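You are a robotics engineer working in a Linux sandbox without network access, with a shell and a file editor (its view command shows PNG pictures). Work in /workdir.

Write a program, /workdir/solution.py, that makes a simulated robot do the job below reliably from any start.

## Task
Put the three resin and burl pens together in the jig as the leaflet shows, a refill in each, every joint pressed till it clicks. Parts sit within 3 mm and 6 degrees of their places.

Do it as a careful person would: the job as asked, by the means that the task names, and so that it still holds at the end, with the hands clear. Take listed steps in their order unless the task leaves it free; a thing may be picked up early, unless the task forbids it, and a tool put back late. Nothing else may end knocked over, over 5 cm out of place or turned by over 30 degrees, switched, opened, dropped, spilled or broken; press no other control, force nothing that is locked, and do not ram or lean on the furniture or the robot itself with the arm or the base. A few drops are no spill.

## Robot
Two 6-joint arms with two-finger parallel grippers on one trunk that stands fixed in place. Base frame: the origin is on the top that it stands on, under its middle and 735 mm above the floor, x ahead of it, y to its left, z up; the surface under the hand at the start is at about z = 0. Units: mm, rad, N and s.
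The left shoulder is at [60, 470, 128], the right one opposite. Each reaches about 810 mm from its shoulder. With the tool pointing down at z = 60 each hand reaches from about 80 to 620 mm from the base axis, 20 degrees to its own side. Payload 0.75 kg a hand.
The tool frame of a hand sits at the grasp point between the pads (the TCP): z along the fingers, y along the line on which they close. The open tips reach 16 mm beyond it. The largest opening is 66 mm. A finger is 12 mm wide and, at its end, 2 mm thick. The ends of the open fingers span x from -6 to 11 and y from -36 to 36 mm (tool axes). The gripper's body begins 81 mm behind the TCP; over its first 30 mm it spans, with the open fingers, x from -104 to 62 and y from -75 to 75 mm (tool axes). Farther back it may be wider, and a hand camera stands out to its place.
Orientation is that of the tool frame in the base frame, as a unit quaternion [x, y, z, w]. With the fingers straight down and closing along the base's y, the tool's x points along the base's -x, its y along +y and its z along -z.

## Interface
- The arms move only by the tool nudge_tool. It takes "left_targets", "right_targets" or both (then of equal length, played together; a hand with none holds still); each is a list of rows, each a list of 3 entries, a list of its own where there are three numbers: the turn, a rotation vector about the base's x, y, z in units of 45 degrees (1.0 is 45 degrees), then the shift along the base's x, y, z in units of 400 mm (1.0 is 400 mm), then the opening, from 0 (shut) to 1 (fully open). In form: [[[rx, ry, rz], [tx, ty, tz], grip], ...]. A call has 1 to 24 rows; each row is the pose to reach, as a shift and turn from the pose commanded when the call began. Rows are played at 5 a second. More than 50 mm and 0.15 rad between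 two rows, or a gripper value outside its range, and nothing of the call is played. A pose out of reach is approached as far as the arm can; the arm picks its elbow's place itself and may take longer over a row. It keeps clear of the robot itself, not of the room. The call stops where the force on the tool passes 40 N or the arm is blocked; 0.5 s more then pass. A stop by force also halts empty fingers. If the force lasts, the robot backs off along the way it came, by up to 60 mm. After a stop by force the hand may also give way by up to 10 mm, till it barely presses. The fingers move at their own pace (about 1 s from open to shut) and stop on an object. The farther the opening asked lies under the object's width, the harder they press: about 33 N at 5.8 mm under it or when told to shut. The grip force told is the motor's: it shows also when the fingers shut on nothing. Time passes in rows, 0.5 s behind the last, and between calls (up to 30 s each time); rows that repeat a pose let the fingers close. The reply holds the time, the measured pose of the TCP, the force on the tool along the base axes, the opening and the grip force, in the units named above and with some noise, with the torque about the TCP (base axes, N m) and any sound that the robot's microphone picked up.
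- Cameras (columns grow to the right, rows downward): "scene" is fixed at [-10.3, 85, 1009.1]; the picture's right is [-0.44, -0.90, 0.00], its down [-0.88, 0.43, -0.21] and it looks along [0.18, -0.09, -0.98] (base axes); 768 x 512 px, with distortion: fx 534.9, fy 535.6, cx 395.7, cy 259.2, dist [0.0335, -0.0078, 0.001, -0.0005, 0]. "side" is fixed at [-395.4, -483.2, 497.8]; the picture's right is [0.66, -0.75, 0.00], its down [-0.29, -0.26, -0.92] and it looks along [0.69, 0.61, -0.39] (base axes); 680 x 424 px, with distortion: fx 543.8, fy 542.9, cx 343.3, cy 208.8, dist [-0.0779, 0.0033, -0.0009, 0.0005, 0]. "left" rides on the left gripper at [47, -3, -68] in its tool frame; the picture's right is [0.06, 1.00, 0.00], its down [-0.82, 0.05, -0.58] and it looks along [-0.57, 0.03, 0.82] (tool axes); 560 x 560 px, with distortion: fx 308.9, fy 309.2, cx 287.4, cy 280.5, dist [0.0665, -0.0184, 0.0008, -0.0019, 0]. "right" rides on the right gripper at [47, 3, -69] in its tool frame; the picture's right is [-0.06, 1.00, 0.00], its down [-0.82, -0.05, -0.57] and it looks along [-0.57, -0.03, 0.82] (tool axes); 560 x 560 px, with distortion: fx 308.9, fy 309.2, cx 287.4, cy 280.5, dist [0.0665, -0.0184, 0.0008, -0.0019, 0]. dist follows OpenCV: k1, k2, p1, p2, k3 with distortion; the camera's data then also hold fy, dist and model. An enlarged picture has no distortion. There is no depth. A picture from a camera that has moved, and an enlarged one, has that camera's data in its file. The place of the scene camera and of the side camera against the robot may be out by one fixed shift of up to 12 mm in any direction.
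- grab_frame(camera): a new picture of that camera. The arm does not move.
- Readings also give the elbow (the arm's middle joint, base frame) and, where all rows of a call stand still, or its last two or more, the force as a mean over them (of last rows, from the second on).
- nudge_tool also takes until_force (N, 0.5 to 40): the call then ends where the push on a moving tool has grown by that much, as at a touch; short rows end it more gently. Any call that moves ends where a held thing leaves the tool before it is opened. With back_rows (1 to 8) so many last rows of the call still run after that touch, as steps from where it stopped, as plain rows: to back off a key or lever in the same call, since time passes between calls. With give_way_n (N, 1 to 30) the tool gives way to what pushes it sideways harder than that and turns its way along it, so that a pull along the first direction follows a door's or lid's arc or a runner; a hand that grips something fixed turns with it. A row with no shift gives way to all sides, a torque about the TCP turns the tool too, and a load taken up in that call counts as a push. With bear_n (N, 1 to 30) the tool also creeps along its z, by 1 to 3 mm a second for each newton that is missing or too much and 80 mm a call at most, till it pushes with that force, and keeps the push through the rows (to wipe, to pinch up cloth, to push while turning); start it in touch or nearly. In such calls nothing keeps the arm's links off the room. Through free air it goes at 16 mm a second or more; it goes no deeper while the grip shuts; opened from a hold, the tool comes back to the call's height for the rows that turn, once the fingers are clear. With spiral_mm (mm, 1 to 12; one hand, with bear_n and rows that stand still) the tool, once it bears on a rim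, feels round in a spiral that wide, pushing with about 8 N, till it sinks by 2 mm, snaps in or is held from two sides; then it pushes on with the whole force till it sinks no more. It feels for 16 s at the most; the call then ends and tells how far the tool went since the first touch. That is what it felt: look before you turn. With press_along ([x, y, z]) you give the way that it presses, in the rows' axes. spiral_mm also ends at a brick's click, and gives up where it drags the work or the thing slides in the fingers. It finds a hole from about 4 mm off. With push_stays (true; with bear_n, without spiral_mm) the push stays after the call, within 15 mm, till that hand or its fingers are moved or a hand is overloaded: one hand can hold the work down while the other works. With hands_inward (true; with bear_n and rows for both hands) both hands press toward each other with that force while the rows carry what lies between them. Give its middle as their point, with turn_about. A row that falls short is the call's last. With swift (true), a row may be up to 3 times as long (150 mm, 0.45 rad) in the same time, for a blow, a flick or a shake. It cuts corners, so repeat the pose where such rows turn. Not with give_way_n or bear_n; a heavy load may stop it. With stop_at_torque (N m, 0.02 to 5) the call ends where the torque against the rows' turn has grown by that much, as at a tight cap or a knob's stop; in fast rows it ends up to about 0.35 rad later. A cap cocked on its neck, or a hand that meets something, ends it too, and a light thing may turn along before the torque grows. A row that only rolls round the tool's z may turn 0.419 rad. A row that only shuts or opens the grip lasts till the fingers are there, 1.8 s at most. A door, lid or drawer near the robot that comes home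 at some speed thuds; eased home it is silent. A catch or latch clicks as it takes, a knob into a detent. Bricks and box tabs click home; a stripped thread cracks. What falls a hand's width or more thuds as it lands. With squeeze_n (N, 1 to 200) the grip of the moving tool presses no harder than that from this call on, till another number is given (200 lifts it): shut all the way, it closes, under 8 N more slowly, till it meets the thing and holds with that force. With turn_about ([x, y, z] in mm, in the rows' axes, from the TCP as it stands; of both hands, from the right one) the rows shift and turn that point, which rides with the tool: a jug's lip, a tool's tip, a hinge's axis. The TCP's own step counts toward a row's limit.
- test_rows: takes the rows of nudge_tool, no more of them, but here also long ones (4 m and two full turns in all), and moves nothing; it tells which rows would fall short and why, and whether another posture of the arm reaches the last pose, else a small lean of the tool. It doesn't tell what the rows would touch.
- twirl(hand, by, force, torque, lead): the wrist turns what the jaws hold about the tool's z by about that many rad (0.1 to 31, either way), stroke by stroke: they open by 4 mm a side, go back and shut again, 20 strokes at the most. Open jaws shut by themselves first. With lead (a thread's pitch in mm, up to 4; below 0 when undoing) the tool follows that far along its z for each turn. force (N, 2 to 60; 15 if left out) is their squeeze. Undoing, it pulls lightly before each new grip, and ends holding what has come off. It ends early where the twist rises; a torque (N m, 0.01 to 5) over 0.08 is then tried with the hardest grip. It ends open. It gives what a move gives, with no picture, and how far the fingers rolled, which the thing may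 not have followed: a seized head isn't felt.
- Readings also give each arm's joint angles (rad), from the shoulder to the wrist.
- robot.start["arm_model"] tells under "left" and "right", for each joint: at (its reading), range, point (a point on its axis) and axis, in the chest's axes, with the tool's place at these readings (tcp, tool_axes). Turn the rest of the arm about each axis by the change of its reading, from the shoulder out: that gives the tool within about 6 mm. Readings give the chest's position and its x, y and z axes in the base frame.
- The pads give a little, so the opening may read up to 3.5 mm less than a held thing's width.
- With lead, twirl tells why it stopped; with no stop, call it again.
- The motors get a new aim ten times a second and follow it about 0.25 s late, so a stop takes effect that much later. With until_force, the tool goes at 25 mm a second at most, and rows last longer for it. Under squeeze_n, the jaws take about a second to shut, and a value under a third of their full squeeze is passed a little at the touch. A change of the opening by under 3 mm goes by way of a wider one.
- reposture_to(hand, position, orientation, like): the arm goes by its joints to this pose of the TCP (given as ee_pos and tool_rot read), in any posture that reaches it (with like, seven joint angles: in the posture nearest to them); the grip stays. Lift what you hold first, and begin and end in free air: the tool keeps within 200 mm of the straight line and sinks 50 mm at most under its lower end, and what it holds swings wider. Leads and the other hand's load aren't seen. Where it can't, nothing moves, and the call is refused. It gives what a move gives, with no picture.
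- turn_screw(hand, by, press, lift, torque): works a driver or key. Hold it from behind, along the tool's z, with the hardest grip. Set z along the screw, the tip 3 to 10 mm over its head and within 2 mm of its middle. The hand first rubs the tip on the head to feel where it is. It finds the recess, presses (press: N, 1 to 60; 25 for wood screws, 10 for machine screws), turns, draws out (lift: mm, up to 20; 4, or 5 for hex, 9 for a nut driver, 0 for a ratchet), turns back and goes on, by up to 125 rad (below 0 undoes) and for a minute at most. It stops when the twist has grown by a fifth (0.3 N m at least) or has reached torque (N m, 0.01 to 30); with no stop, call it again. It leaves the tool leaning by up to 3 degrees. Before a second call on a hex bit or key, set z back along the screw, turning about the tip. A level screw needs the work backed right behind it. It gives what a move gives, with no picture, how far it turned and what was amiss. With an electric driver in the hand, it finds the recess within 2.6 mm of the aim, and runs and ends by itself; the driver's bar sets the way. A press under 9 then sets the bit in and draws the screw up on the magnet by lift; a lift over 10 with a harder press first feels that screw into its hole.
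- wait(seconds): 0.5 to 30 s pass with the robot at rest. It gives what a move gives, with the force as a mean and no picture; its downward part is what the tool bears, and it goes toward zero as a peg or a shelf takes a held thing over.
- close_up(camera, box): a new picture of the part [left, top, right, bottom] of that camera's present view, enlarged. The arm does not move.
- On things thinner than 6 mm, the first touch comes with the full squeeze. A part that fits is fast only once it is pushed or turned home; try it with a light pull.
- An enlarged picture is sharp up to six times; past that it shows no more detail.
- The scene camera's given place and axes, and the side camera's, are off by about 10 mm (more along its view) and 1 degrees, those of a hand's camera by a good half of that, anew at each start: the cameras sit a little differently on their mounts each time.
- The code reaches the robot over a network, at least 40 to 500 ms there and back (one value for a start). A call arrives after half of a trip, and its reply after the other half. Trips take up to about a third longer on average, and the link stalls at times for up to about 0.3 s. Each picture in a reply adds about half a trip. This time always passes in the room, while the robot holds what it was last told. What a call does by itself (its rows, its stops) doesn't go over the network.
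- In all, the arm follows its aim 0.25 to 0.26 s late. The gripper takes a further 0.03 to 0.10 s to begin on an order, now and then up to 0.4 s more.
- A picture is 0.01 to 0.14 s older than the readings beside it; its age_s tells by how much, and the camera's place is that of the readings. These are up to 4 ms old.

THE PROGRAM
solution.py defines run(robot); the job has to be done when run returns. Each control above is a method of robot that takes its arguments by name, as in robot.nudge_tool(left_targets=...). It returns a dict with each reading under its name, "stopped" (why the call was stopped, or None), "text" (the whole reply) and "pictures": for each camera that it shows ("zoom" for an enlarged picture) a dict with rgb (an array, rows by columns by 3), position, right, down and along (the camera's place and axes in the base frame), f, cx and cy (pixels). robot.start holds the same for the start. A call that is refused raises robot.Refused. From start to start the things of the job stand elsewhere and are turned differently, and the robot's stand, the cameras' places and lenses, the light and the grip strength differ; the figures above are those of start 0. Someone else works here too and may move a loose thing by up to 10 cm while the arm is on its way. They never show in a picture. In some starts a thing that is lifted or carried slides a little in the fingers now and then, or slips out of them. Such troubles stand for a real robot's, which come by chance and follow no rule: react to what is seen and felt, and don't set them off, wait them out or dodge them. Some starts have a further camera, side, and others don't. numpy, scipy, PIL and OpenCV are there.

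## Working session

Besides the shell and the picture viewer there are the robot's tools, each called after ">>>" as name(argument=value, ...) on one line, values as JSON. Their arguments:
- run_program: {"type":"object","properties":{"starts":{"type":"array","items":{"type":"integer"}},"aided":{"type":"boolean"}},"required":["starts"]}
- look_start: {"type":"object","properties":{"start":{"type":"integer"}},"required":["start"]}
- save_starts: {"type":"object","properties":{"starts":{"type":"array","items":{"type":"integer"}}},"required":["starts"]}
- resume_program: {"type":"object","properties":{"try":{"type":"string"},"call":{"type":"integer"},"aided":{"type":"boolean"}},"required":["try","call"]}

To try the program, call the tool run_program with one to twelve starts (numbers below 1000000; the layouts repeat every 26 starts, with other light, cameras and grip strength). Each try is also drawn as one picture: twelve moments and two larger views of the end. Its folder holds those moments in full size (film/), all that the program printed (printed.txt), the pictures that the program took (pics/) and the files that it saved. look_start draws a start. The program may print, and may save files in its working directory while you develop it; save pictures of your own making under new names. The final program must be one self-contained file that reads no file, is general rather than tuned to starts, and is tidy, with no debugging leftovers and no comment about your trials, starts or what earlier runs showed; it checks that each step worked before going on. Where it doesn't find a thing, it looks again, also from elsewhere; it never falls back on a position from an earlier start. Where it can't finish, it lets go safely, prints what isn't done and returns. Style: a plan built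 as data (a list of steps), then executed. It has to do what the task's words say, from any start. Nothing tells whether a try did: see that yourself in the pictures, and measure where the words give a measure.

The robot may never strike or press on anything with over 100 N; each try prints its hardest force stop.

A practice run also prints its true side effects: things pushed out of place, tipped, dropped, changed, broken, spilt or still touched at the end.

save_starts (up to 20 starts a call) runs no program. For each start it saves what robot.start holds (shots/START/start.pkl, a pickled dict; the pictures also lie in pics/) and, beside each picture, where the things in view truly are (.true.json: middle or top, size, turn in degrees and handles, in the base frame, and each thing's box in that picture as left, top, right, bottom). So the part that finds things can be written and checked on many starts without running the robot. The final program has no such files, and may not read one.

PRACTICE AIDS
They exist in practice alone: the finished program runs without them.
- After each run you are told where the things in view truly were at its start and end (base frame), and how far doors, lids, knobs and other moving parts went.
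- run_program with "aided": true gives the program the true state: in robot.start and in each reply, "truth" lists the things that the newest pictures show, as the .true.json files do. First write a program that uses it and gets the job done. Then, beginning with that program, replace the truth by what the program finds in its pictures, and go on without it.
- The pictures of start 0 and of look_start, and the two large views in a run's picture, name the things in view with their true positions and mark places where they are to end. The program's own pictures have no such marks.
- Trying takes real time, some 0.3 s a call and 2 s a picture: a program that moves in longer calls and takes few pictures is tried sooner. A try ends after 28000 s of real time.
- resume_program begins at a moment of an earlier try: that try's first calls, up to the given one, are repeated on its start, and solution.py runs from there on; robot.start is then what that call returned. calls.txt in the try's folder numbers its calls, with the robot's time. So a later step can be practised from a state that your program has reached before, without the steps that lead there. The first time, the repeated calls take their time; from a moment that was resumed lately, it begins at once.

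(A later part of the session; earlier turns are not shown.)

View /workdir/start0/pics/000_scene.png

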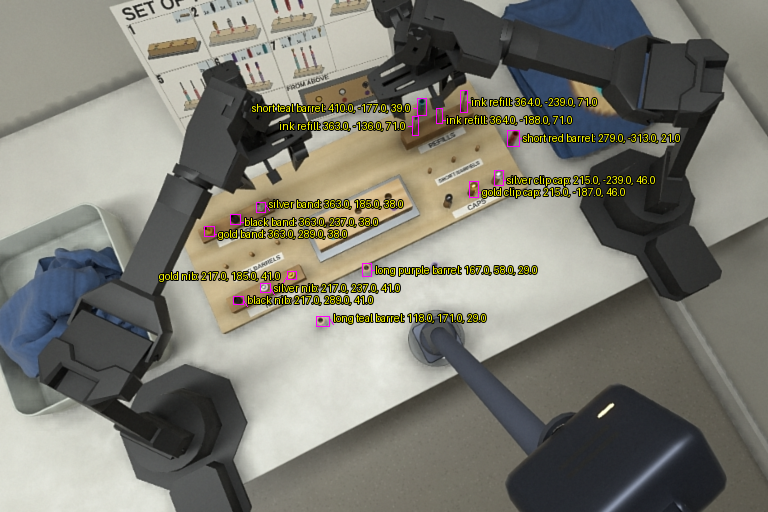

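```bash
cd /workdir && for f in r1 r2 r3 r4; do echo "## $f"; cat exp/$f.py; done; echo; tail -50 runs/025_start0/out.txt; cat runs/020_start0/out.txt | head -120
```

```text
## r1
def side_cam(bench, other, point, heading):
    tool = hand_pose((0,0,0), heading, 40)
    seen = other.calibration.mount()[:3,3] + 290*unit(np.array((-0.5,0,1.0)))
    tool = shifted(tool, point - carry(tool, seen))
    bench.parked=[a for a in bench.parked if a is not other]
    other.follow(route(other, other.angles(tool), bench.obstacles(), NO_LOAD))
    other.look()
def run(robot):
    bench = thaw(STATE, robot, {}); arm = bench.holder; part = bench.held; kind = REFILL; pen='red'
    other = [a for a in bench.arms if a is not arm][0]
    base = bench.part(BAND, pen); obstacles = bench.obstacles(but=bench.pen(pen))
    def seat():
        frame = advanced(base.pose, kind.seat - base.kind.seat)
        return frame_along(frame[:3, 3], frame[:3, 2], bench.jig[:3, 0])
    def held_points(high=999.0):
        return carry(arm.tool @ bench.hold, kind.shape.surface(high=high))
    roll = best_roll(arm, kind, seat(), bench.hold, obstacles)[1]
    mouth = carry(seat(), UP * kind.entry)
    _, picture = bench.view(mouth, 230, heading_of(tool_for(seat(), bench.hold, roll)), [arm], sight=ASIDE, tilt=12)
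    bench.measure_hold(arm.close_up(held_points()), 2.5)
    bench.measure(base, arm.close_up(base.surface()), 1.5)
    bench.travel(arm, tool_for(advanced(seat(), kind.entry + 20), bench.hold, roll))
    picture = arm.close_up(np.vstack([held_points(45), base.surface()]))
    bench.measure_hold(picture, 0.7); bench.measure(base, picture, 0.7)
    side_cam(bench, other, mouth, -45)
    tip = bench.hold[:3,3]
    def both(tag):
        print(tag, 'call', CALLS[0]+1, 'tip', carry(inverse(seat()), carry(arm.tool, tip)) - (0,0,kind.entry), 'axis', np.degrees((inverse(seat())@arm.tool@bench.hold)[:2,2]))
        arm.close_up(np.vstack([held_points(15), mouth - 12 * UP])); other.close_up(mouth + 12*np.vstack([np.eye(3),-np.eye(3)]))
    for k in range(4):
        start = tool_for(advanced(seat(), kind.entry + 1.5), bench.hold, roll)
        arm.line(start, 2); arm.settle(start, tip, 0.5); both('hover')
        arm.line(advanced(start @ bench.hold, -6) @ inverse(bench.hold), 0.5, free=False); both('down')
        arm.line(advanced(start @ bench.hold, 8) @ inverse(bench.hold), 1.5, free=False)
## r2
def run(robot):
    bench = thaw(STATE, robot, {}); arm = bench.holder; part = bench.held; kind = REFILL; pen='red'
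    print('gains', arm.servo.gains*1e3)
    seat = shifted(bench.upright(kind, pen), (-30,0,0)); roll = 70
    def at(z): return arm.calibration.angles(tool_for(advanced(seat, kind.entry + z), bench.hold, roll))
    bench.travel(arm, tool_for(advanced(seat, kind.entry + 20), bench.hold, roll))
    lead = arm.lead(at(10)); print('lead', lead*1e3)
    z = 20
    def go(to, pace):
        nonlocal z
        zs = np.linspace(z, to, max(2, round(abs(to-z)/pace)+1))[1:]; z = to
        arm.play([at(h)+lead for h in zs] + [at(to)+lead]*2)
        print('go', to, pace, (arm.command-arm.q)*1e3, np.round(arm.q,2), 'z', round(carry(inverse(seat), (arm.tool@bench.hold)[:3,3])[2]-kind.entry,1))
    for pace in (2, 2, 0.7, 5):
        go(-20, pace); go(25, pace)
    arm.command = None; arm.anchor(); print('anchored')
    for pace in (2, 2):
        go(-20, pace); go(25, pace)
    for to in (20,15,10,5,0,5,10,15,20,15,10): go(to, 2)
## r3
def run(robot):
    bench = thaw(STATE, robot, {})
    for kind, pens in ((NIB, ('teal','red')), (BAND, ('teal','red')), (LONG, ('teal','red')), (CAP, PENS), (SHORT, ('teal','red','purple')), (REFILL, ('teal',))):
        for pen in pens:
            part = bench.part(kind, pen)
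            arms = [bench.arms[0 if part.middle[1] > 0 else 1]]
            s = np.sign(part.middle[1])
            for heading, tilt, dist in ((-60*s, 35, 150), (-100*s if kind is not CAP else 0, 5, 140)):
                try:
                    arm, picture = bench.view(part.middle, dist, heading, arms, sight=BEFORE, tilt=tilt)
                except Trouble as t:
                    print(t); continue
                bench.measure(part, arm.close_up(np.vstack([part.surface(), carry(part.pose, part.kind.shape.clip[:2]) if kind is CAP else part.middle])), 1.5)
## r4
def run(robot):
    bench = thaw(STATE, robot, {}); arm = bench.arms[0]
    tool = hand_pose((-19, 0, 200), -65, 12)
    bench.travel(arm, shifted(tool, UP*20)); arm.line(tool, 2)
    print('q', np.round(arm.q, 2), 'lead', arm.lead(arm.q)*1e3)
    for j, size, n in ((4, 1, 8), (3, 1, 8), (2, 2, 9), (0, 1, 9), (1, 2.5, 9)):
        c0 = arm.command.copy(); q0 = arm.q.copy(); out = []; p0 = arm.tool[:3,3]; S = arm.slopes(arm.q, (0,0,0))[:, j]
        for k in [*range(1, n+1), *range(n-1, -n-1, -1), *range(-n+1, 1)]:
            c = c0.copy(); c[j] += k*size*1e-3; arm.play([c])
            out.append(f"{k*size:g}:{(arm.tool[:3,3]-p0)@S/(S@S)*1e3:.1f}")
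        print('joint', j, 'mm/mrad', round(np.linalg.norm(S)/1e3, 2), ' '.join(out), 'others', (arm.q-q0)*1e3)

   look 34 left 302/349 [-0.1  0.1 -0.2] [0.3 0.6 0.5]
   fit 35 gold nib 116/139 [-72.9 159.8  20.4] axis [-0.   0.1] moved [-0.2 -0.   0.2]
   look 37 left 382/467 [ 0.  -0.1  0. ] [-0.6 -0.  -0.6]
   fit 38 silver nib 97/128 [-72.7 211.8  20.2] axis [-0.2  0.1] moved [ 0.2 -0.1  0.2]
   look 40 left 419/468 [ 0.   0.1 -0.1] [0.1 0.2 0.3]
   fit 41 silver nib 106/139 [-73.  211.6  20.4] axis [0.1 0.2] moved [-0.1 -0.   0.2]
   look 43 left 248/290 [-0.  -0.4 -0.1] [-1.2  2.  -0.9]
   fit 44 gold band 92/144 [ 73.6 263.1  20.9] axis [-0.4  0.6] moved [ 0.4 -0.6 -0.1]
   look 46 left 358/473 [ 0.1 -0.   0.2] [-0.3 -0.   0.5]
   fit 47 gold band 103/152 [ 73.1 262.6  20.9] axis [-0.2  2. ] moved [-0.4  0.3 -0. ]
   look 49 left 135/179 [ 0.  0. -0.] [ 0.2 -0.2 -0.1]
   fit 50 silver band 79/144 [ 73.7 159.1  20.7] axis [-0.3  0.8] moved [ 0.5 -0.5 -0.3]
   look 52 left 283/389 [0.  0.  0.1] [0.2 0.  0.3]
   fit 53 silver band 104/152 [ 73.1 158.7  20.8] axis [0. 2.] moved [-0.4  0.3  0. ]
   look 55 left 261/362 [-0.2  0.3  0.2] [1.9 0.7 0.6]
   fit 56 teal long barrel 117/155 [-171.7  145.7    0.2] axis [ 0.2 -0.1] moved [ 0.5 -0.7 -0. ]
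   look 58 left 133/160 [-0.1 -0.1 -0.1] [-0.1  0.6 -0.3]
   fit 59 teal long barrel 114/153 [-171.9  145.9    0.2] axis [ 0.1 -0.2] moved [-0.3  0.1 -0. ]
   look 61 left 116/142 [-0.  -0.2 -0.1] [-1.6  0.6 -0.4]
   fit 62 red long barrel 115/155 [132.1 264.8  17.2] axis [ 0.3 -0.1] moved [-1.  -0.9 -0.8]
   look 64 left 218/309 [-0. -0.  0.] [ 0.2  0.3 -0.1]
   fit 65 red long barrel 95/153 [131.8 264.7  17.2] axis [ 0.3 -0.1] moved [-0.3 -0.1  0. ]
   look 69 right 331/389 [-0.  -0.  -0.1] [ 0.3  0.1 -0.1]
   fit 70 gold clip cap 89/159 [ -73.3 -211.8   47.4] axis [ 0.1 -0.8] moved [-0.3 -0.1  0.4]
   look 72 right 289/302 [-0.1  0.  -0. ] [ 0.   0.3 -0.2]
   fit 73 gold clip cap 93/164 [ -73.1 -211.9   47.6] axis [ 0.1 -0.1] moved [0.2 0.1 0.2]
   look 75 right 378/469 [ 0. -0. -0.] [ 0.1 -0.  -0.1]
   fit 76 silver clip cap 73/159 [ -73.  -263.8   47.5] axis [-0.7 -1.5] moved [-0.3 -0.4  0.5]
   look 78 right 236/245 [-0.  0.  0.] [0.1 0.1 0.2]
   fit 79 silver clip cap 95/165 [ -72.8 -263.8   47.8] axis [-1.1 -0.2] moved [0.1 0.4 0.3]
   look 81 right 274/319 [ 0.   0.  -0.1] [ 0.4 -0.3  0.1]
   fit 82 black clip cap 78/159 [ -73.2 -159.7   47.1] axis [0.4 0.1] moved [-0.   0.3  0.1]
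   look 84 right 251/270 [-0. -0.  0.] [ 0.   0.1 -0.1]
   fit 85 black clip cap 96/165 [ -73.1 -159.9   47.3] axis [0.1 0. ] moved [-0.1 -0.2  0.2]
   look 88 right 196/343 [0.  0.  0.1] [ 1.  -0.3 -0.2]
   fit 89 teal short barrel 95/131 [ 120.2 -202.5   18.6] axis [ 0.1 -0.2] moved [-0.6 -0.8  0.5]
   look 91 right 267/366 [-0.  0.  0.] [-0.  -0.2  0.4]
   fit 92 teal short barrel 104/131 [ 120.1 -202.4   19. ] axis [ 0.3 -0.3] moved [ 0.1 -0.   0.4]
   look 95 right 375/465 [-0. -0.  0.] [ 0.1  0.3 -0.1]
   fit 96 red short barrel 80/130 [ -11.2 -338.1    1. ] axis [-0.1 -0.2] moved [-0.5 -0.6  0.9]
   look 98 right 397/530 [ 0.  0. -0.] [ 0.  -0.2  0. ]
   fit 99 red short barrel 73/130 [ -11.3 -338.     1.2] axis [ 0.1 -0.3] moved [0.1 0.  0.2]
   look 102 right 203/387 [-0.   0.  -0.1] [0.2 0.1 0. ]
   fit 103 purple short barrel 96/132 [-171.8  -81.6    0.8] axis [-0.1 -0.2] moved [ 0.4 -0.9  0.7]
   look 105 right 196/247 [0. 0. 0.] [ 0.3 -0.2  0. ]
   fit 106 purple short barrel 70/130 [-171.9  -82.     1. ] axis [ 0.1 -0.2] moved [-0.1 -0.5  0.2]
   look 108 right 98/107 [-0.  -0.1  0. ] [-0.4  0.3 -0.1]
   fit 109 teal refill 46/106 [  72.4 -160.6   22.1] axis [-0.1 -0.7] moved [-0.8 -1.8  0.1]
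   look 111 right 359/437 [-0.1 -0.   0. ] [0.3 0.  0.2]
   fit 112 teal refill 61/106 [  73.5 -163.3   22.4] axis [-0.7  0.1] moved [ 0.1 -1.4  0.2]
== checkpoint 222 gold band cpu 1
   look 224 left 189/227 [-0.  0. -0.] [ 0.1 -0.1  0.6]
   fit 225 held gold band 83/113 [-67.   37.9 206.6] axis [-6.1 10. ] change [ 0.1 -0.1  0. ] [1.6 0.  0.2]
   fit 225 jig 134/140 [ 0.4 -0.1 -0.1] axis [-0.  0.] -0.0
   fit 226 teal long barrel 103/154 [-18.   61.6  61.9] axis [ 0.3 -0. ] moved [ 0.8 -0.2 -0.1]
   put roll -60 cost 0.0 tilt 0
   fit 228 held gold band 81/113 [-16.9  60.7 143.2] axis [0.  0.2] change [ 0.  -0.5 -0. ] [0.1 0.  0.1]
   fit 228 teal long barrel 89/145 [-18.4  61.4  61.8] axis [ 0.2 -0.1] moved [-0.5 -0.3 -0. ]
   settle [ 0.8 -0.   0. ]
   settle [0.2 1.2 0.2]
   settle [ 0.5 -0.1  0.2]
   bear 3 [-0.4 -0.   8. ] pinch [-1.1  1.2] [ 2.8  3.3 -6.  -3.7  6.5 -1.8] 14.8
   bear 6 [-1.4 -0.   7.6] pinch [-2.1  1.2] [ 2.8  2.6 -5.4  0.3  3.6 -1.7] 14.8
   bear 9 [-1.7  0.5  7. ] pinch [-2.3  1.6] [ 2.8  1.4 -3.9  0.3 -0.6 -1.8] 14.8
   bear 12 [-2.7  1.4  0.9] pinch [-3.2  2.4] [ 2.9 -7.8 -9.2  2.3  0.9 -1.7] 14.8
   ! call 237 ['heard: snap'] None
   bear 14 [-1.1 -0.6 -1.2] pinch [-1.7  0.6] [ 1.7 -4.5 -0.4  2.2  0.7 -1.7] 14.8
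   bear 16 [-0.3 -0.4 -1.7] pinch [-1.   0.7] [ 1.  -3.4  3.8  0.2 -3.6 -2.6] 14.4
   bear 16 [-0.2 -0.5 -1.8] pinch [-0.9  0.6] [ 0.9 -3.6  5.1  0.3 -4.6 -2.8] 14.4
   bear 6 [-0.  -0.3 -1.6] pinch [-0.7  0.9] [ 0.2 -1.5  2.9  0.3 -2.5 -0.5] 14.4
   bear 0 [-0.  -0.2 -1.4] pinch [-0.7  1. ] [ 0.1 -1.2  2.5  0.3 -2.4 -0.6] 14.4
   fit 244 gold band 107/148 [-19.2  62.3 112.2] axis [-0.5  0.4] moved [-0.9  0.6  0.2]
== checkpoint 244 silver band cpu 1
   take silver band left (15, 0, 0) roll -45 cost 0.45
   look 247 left 102/115 [ 0. -0. -0.] [-0.   0.1 -0.1]
   fit 247 silver band 81/150 [ 73.4 159.8  20.9] axis [-0.5 -0.2] moved [ 0.2 -0.3 -0.1]
   fit 249 silver band 108/148 [ 73.3 159.6  21.2] axis [-0.3  0.2] moved [-0.1 -0.   0.2]
   settle [ 0.5 -0.8  0.2]
   settle [-1.1  0.7 -0.7]
   settle [-0.1 -1.  -0.2]
   settle [ 0.4  0.  -0.4]
   width 15.6 hold error [ 0.2  0.3 -0.4]
== checkpoint 256 silver band held cpu 2
   look 258 left 116/144 [-0.  0.  0.] [ 0.1 -0.1 -0. ]
   fit 259 held silver band 88/117 [-71.6 -17.2 201.9] axis [-4.6 12.9] change [ 0.  -2.2  0. ] [ 1.   0.1 -0.3]
   fit 259 jig 82/90 [ 0.4 -0.4 -0.1] axis [ 0. -0.] -0.0
   fit 260 red long barrel 105/154 [-18.1  -0.6  61.6] axis [0.3 0. ] moved [ 0.6 -0.   0.2]
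   put roll -70 cost 0.01 tilt 2
   fit 262 held silver band 81/117 [-18.1   0.6 144.2] axis [0.2 0.4] change [ 0.  -0.4 -0. ] [ 0.1 -0.   0.1]
   fit 262 red long barrel 80/135 [-18.5  -0.3  61.6] axis [ 0.1 -0.2] moved [-0.6  0.1 -0. ]
   settle [ 0.1 -0.1  0.3]
   bear 3 [0.  0.3 7.9] pinch [-0.2  0.8] [ 0.4 -1.6  1.2 -1.5 -2.4  3.2] 15.6
   bear 6 [-0.9  2.4  1.3] pinch [-1.   2.6] [  0.3 -10.4  -5.2  -1.5  -5.2   3.2] 15.6
   ! call 267 ['heard: snap'] None
   bear 9 [ 0.3 -0.6  0.1] pinch [ 0.  -0.1] [ 0.7 -5.8  5.4 -1.5 -2.4  3.7] 15.6
   bear 16 [-0.4  0.3 -0.7] pinch [-0.6  0.8] [ 0.2  0.4 -1.9  0.5  0.2 -0.9] 15.6
   bear 16 [-0.6  0.6 -0.8] pinch [-0.8  1.1] [ 0.3  0.3 -0.9  0.5 -2.6 -0.8] 15.6
   bear 6 [-0.9  0.8 -0.6] pinch [-1.1  1.3] [ 0.7  0.8 -0.8  0.6 -4.2 -0.4] 15.6
   bear 0 [-0.6  0.7 -0.4] pinch [-0.8  1.2] [ 0.2 -0.2  0.8  0.6 -4.9  1. ] 15.6
   fit 274 silver band 62/149 [-18.   -0.9 112.1] axis [ 0.3 -0.1] moved [ 0.8 -0.6  0.1]
== checkpoint 274 black band cpu 2
   take black band left (15, 12, 0) roll -45 cost 1.11
   look 277 left 167/183 [ 0.  0. -0.] [ 0.   0.3 -0.3]
   fit 277 black band 75/150 [ 73.3 211.5  20.9] axis [-0.4  0.3] moved [ 0.  -0.3 -0.1]
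   fit 279 black band 103/145 [ 73.5 211.5  21.3] axis [-0.2  0.1] moved [ 0.4 -0.1  0.4]
   settle [-0.1 -0.   1.8]
   settle [-3.   1.3 -0.8]
   settle [-1.6  0.7  0.8]
   settle [-0.4 -0.9  1.3]
   settle [-1.1  1.1 -0.1]
   width 15.6 hold error [0.2 0.5 0.3]
== checkpoint 288 black band held cpu 3
   look 290 left 167/206 [0. 0. 0.] [ 0.1 -0.3 -0. ]
   fit 291 held black band 69/117 [-72.5 -73.7 206.4] axis [ 0.4 -0.9] change [ 0.1  1.7 -0. ] [-0.1  0.  -1.5]
   fit 291 jig 54/77 [ 0.1  0.8 -0.1] axis [ 0. -0.] 0.3
   fit 292 purple long barrel 107/154 [-17.9 -62.2  62. ] axis [ 0.1 -0.5] moved [ 0.6 -1.1 -0. ]
   put roll -70 cost 0.0 tilt 13
   fit 294 held black band 63/117 [-17.4 -63.1 136.9] axis [-0.1 -0.9] change [ 0.1 -0.1  0. ] [ 0.1  0.  -0. ]
   fit 294 purple long barrel 96/150 [-17.9 -62.4  61.9] axis [-0.3 -0.5] moved [-0.4 -0.2 -0.1]
   settle [-0.4  0.5  3.4]
   settle [-0.2  0.   3.1]
   settle [-0.  -0.2  3.2]
   settle [ 0.5 -1.5  5.1]
   settle [-0.7  0.8  2.2]
   bear 3 [-0.9  2.7  5.5] pinch [-0.9  2.9] [  0.5  -5.4  -1.5  -2.2 -10.9  -1.3] 15.6
   ! call 303 ['heard: snap'] None
   bear 6 [-1.4  2.9 -0.8] pinch [-1.4  3.1] [-0.3 -6.2 -7.6  1.5 -6.1 -1. ] 15.6
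   bear 16 [-1.9  1.6 -1.5] pinch [-2.1  1.9] [ 5.2  1.2 -2.7 -7.7 -6.9  5.7] 15.6
   bear 16 [-2.2  1.6 -1.6] pinch [-2.4  1.9] [  4.8   0.1   1.2  -5.6 -11.6   5.2] 15.6
   bear 6 [-1.1  1.1 -1.4] pinch [-1.2  1.5] [ 0.5  1.8 -1.7  1.4 -4.5  3. ] 15.6
   bear 0 [-0.5  0.8 -1.1] pinch [-0.7  1.2] [ 1.   0.7  0.2 -1.7 -4.3  3.4] 15.6
   fit 310 black band 102/147 [-20.5 -58.7 112.3] axis [-1.3  1.6] moved [-2.7  3.5  0.3]
== checkpoint 310 teal refill cpu 4
   take teal refill left (91, 36, 0) roll -60 cost 1.46
   look 313 left 231/244 [ 0. -0.  0.] [ 0.2 -0.6 -0.2]
   fit 313 teal refill 84/106 [  72.6 -160.    22. ] axis [-1.5 -0.8] moved [-2.9 -1.4  0. ]
   fit 315 teal refill 45/106 [  72.8 -158.7   22.5] axis [-1.9 -0.6] moved [-0.6  1.7  0.4]
   settle [-0.6  0.4 -4.4]
   settle [ 1.4 -1.2  2.2]
   settle [-0.7 -0.4  0.2]
   settle [ 0.4 -0.3 -1.9]
   settle [-0.2  0.1 -2.3]
   width 3.9 hold error [ 1.   0.2 -0.6]
== checkpoint 324 teal refill held cpu 4
   look 326 left 131/146 [-0.  -0.1 -0.1] [-0.2  0.1  0.1]
   fit 327 held teal refill 78/126 [-107.    80.2  197.8] axis [ 11.6 -19.2] change [-0.1 -1.   0. ] [-0.8  0.   0.9]
   fit 327 jig 141/156 [ 0.3  0.1 -0.2] axis [-0.  0.] 0.0
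   fit 328 gold band 92/149 [-18.2  62.1 112.3] axis [-0.1  0.3] moved [ 1.3 -0.4  0.2]
   put roll -60 cost 0.0 tilt 35
   fit 330 held teal refill 55/88 [-18.   61.5 157.5] axis [-0.  -0.1] change [ 0.   0.5 -0. ] [-0.9  0.1  0.4]
   fit 330 gold band 22/29 [-18.5  62.1 112.3] axis [-0.3  0.3] moved [-0.4 -0.1 -0. ]
   settle [-1.5  0.2 -0.9]
   settle [ 0.2  0.8 -0.9]
   settle [-0.5 -0.  -0.5]
   settle [-0.4 -0.2 -0.6]
   ! call 337 ['heard: pop'] None
   settle [-0.7 -0.5  1.4]
   settle [-0.   1.6 -0.3]
   settle [-0.8  0.7  0.1]
   settle [-0.6  0.4  0.2]
   lowered [ 0.9 -0.2  0.8]
== checkpoint 344 red refill cpu 5
   take red refill right (91, 12, 0) roll 45 cost 0.91
   look 349 right 179/202 [-0.  0.  0.] [ 0.  -0.  -0.1]
   fit 349 red refill 90/106 [  72.8 -212.7   22. ] axis [ 1.2 -1.4] moved [ 1.8 -3.1 -0. ]
   fit 351 red refill 60/106 [  72.7 -212.1   22.1] axis [ 1.5 -1.5] moved [0.5 0.4 0.1]
   settle [-0.3 -0.1 -0.9]
   width 3.9 hold error [-0.6  0.3 -0.9]
== checkpoint 355 red refill held cpu 5
   look 357 right 191/204 [ 0.  0. -0.] [-0.2 -0.   0.5]
```

```bash
cd /workdir && grep -v "^   \(look\|fit\)" runs/024_start0/out.txt | head -40; cat runs/026_start0/out.txt | cut -c1-420
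```

```text
gains [[-116.3    0.1    4.9]
 [ -17.5   -1.5    7.9]
 [ -21.5   -1.4    8.1]
 [ -63.3   -1.1    1.7]
 [ -94.7   -1.3    2.5]
 [-480.8    2.7    2. ]]
lead [  0.6 -16.   -9.6  -1.3  -4.2   2.5]
go -20 2 [  2.2 -41.   11.3  -1.8 -11.5   3.2] [ 1.2  0.5  0.9 -0.   1.5  0. ] z -26.5
go 25 2 [  1.1 -11.5 -14.    0.4   0.3   1.4] [ 1.2  0.6  0.6 -0.   1.7  0. ] z 26.2
go -20 2 [  1.  -35.6  -0.9   0.4  -3.7   2. ] [ 1.2  0.5  0.9 -0.   1.5  0. ] z -27.4
go 25 2 [  1.7 -12.7 -11.8   0.2  -2.6   2. ] [ 1.2  0.6  0.6 -0.   1.7  0. ] z 26.1
go -20 0.7 [  1.4 -35.3   2.4   0.4  -8.4   2.4] [ 1.2  0.5  0.9 -0.   1.5  0. ] z -26.3
go 25 0.7 [  1.  -12.2  -8.7   0.4  -6.3   1.4] [ 1.2  0.6  0.6 -0.   1.7  0. ] z 27.2
go -20 5 [  0.7 -36.2  -0.1   0.5  -4.9   1.6] [ 1.2  0.5  0.9 -0.   1.5  0. ] z -27.5
go 25 5 [  0.8 -11.4 -12.8   0.5  -3.1   1.3] [ 1.2  0.6  0.6 -0.   1.7  0. ] z 26.5
anchored
go -20 2 [  1.1 -35.   -2.2   0.4  -4.1   2. ] [ 1.2  0.5  0.9 -0.   1.5  0. ] z -27.5
go 25 2 [  0.8  -9.5 -15.6   0.5  -0.1   1.1] [ 1.2  0.6  0.6 -0.   1.7  0. ] z 26.7
go -20 2 [  0.5 -36.8   1.7   0.5  -7.1   1.5] [ 1.2  0.5  0.9 -0.   1.5  0. ] z -27.3
go 25 2 [  0.8  -2.3 -30.4   0.4   7.5   1.2] [ 1.2  0.6  0.6 -0.   1.7  0. ] z 26.1
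go 20 2 [  0.7 -17.   -4.1   0.5  -1.1   1.2] [ 1.2  0.5  0.7 -0.   1.7  0. ] z 21.4
go 15 2 [  0.4 -30.1  -4.4   0.6  -1.7   0.9] [ 1.2  0.6  0.7 -0.   1.7  0. ] z 9.3
go 10 2 [  0.5 -30.9 -10.7   0.5   0.4  -0.9] [ 1.2  0.5  0.7 -0.   1.6  0. ] z 2.0
go 5 2 [  0.4 -35.1  -2.2   0.6  -4.   -0.9] [ 1.2  0.5  0.8 -0.   1.6  0. ] z -2.6
go 0 2 [  0.7 -33.8  -3.5   0.5  -2.9  -0.6] [ 1.2  0.5  0.8 -0.   1.6  0. ] z -7.3
go 5 2 [  0.4 -25.  -17.2   0.6   1.   -0.9] [ 1.2  0.5  0.8 -0.   1.6  0. ] z -2.0
go 10 2 [  0.5 -17.4 -20.4   0.6   0.6  -0.8] [ 1.2  0.5  0.7 -0.   1.6  0. ] z 6.0
go 15 2 [  0.5  -8.5 -17.5   0.6  -1.2  -0.9] [ 1.2  0.5  0.7 -0.   1.7  0. ] z 16.5
go 20 2 [  0.5 -10.7 -12.7   0.5  -1.8  -1. ] [ 1.2  0.5  0.7 -0.   1.7  0. ] z 21.9
go 15 2 [  0.4 -23.7  -5.9   0.6  -2.7  -1. ] [ 1.2  0.5  0.7 -0.   1.7  0. ] z 12.2
go 10 2 [  0.6 -35.   -0.5   0.5  -3.7  -0.7] [ 1.2  0.5  0.7 -0.   1.7  0. ] z 3.0
q [-1.1  0.3  1.2  0.   1.3 -0. ] lead [  0.4 -16.9  -8.4  -0.6  -3.2   1.9]
joint 4 mm/mrad 0.2 1:0.0 2:-0.4 3:-0.4 4:-0.4 5:0.3 6:0.3 7:1.0 8:1.8 7:1.9 6:2.3 5:3.0 4:3.4 3:3.4 2:3.3 1:3.3 0:2.9 -1:2.8 -2:2.8 -3:-1.9 -4:-5.5 -5:-5.5 -6:-5.5 -7:-5.5 -8:-6.0 -7:-6.3 -6:-6.8 -5:-6.9 -4:-6.9 -3:-7.2 -2:-6.9 -1:-6.7 0:-6.3 others [  0.4  -1.6   4.2  -2.1 -11.5   0.3]
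joint 3 mm/mrad 0.19 1:0.0 2:1.5 3:2.0 4:2.0 5:1.8 6:2.3 7:2.3 8:2.8 7:3.1 6:3.1 5:3.9 4:3.8 3:3.8 2:4.0 1:4.1 0:4.0 -1:4.0 -2:-3.9 -3:-3.9 -4:-2.5 -5:-2.5 -6:-2.5 -7:-2.5 -8:-2.9 -7:-2.8 -6:-2.8 -5:-2.6 -4:-2.8 -3:-2.8 -2:-2.8 -1:-3.0 0:-2.8 others [ 1.   1.  -3.1 -5.2  9.   1. ]
joint 2 mm/mrad 0.4 2:0.2 4:-0.1 6:1.9 8:4.5 10:8.2 12:8.5 14:10.7 16:10.9 18:14.2 16:15.1 14:14.8 12:14.6 10:14.7 8:14.9 6:10.6 4:5.9 2:5.6 0:5.7 -2:2.3 -4:1.2 -6:0.9 -8:-0.6 -10:-9.9 -12:-10.2 -14:-9.8 -16:-9.0 -18:-10.1 -16:-11.1 -14:-13.0 -12:-10.4 -10:-9.9 -8:-8.4 -6:-8.1 -4:-6.3 -2:-4.2 0:-2.4 others [-0.6 -0.5  1.3  5.1 -9.8 -0.6]
joint 0 mm/mrad 0.5 1:0.7 2:0.6 3:0.4 4:0.6 5:1.3 6:3.2 7:3.4 8:6.3 9:6.4 8:6.5 7:6.5 6:6.4 5:6.4 4:6.5 3:6.4 2:6.3 1:6.3 0:5.4 -1:3.4 -2:2.4 -3:2.3 -4:-0.0 -5:-0.3 -6:-0.3 -7:-2.9 -8:-2.9 -9:-5.4 -8:-5.4 -7:-5.3 -6:-6.0 -5:-6.0 -4:-6.0 -3:-6.2 -2:-5.8 -1:-3.9 0:-3.7 others [-1.8 -1.7  3.2 -4.8  5.5  4.1]
joint 1 mm/mrad 0.5 2.5:-0.1 5:0.1 7.5:0.3 10:0.5 12.5:4.1 15:5.2 17.5:11.1 20:10.7 22.5:15.1 20:16.8 17.5:16.6 15:16.1 12.5:16.2 10:16.0 7.5:15.5 5:15.2 2.5:14.8 0:14.4 -2.5:14.0 -5:10.0 -7.5:9.5 -10:1.9 -12.5:1.1 -15:0.3 -17.5:-0.0 -20:-0.6 -22.5:-8.7 -20:-9.1 -17.5:-9.2 -15:-9.2 -12.5:-9.4 -10:-9.6 -7.5:-9.6 -5:-9.4 -2.5:-9.4 0:-9.3 others [  1.6 -10.    0.9   4.8  -1.    0.7]
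```

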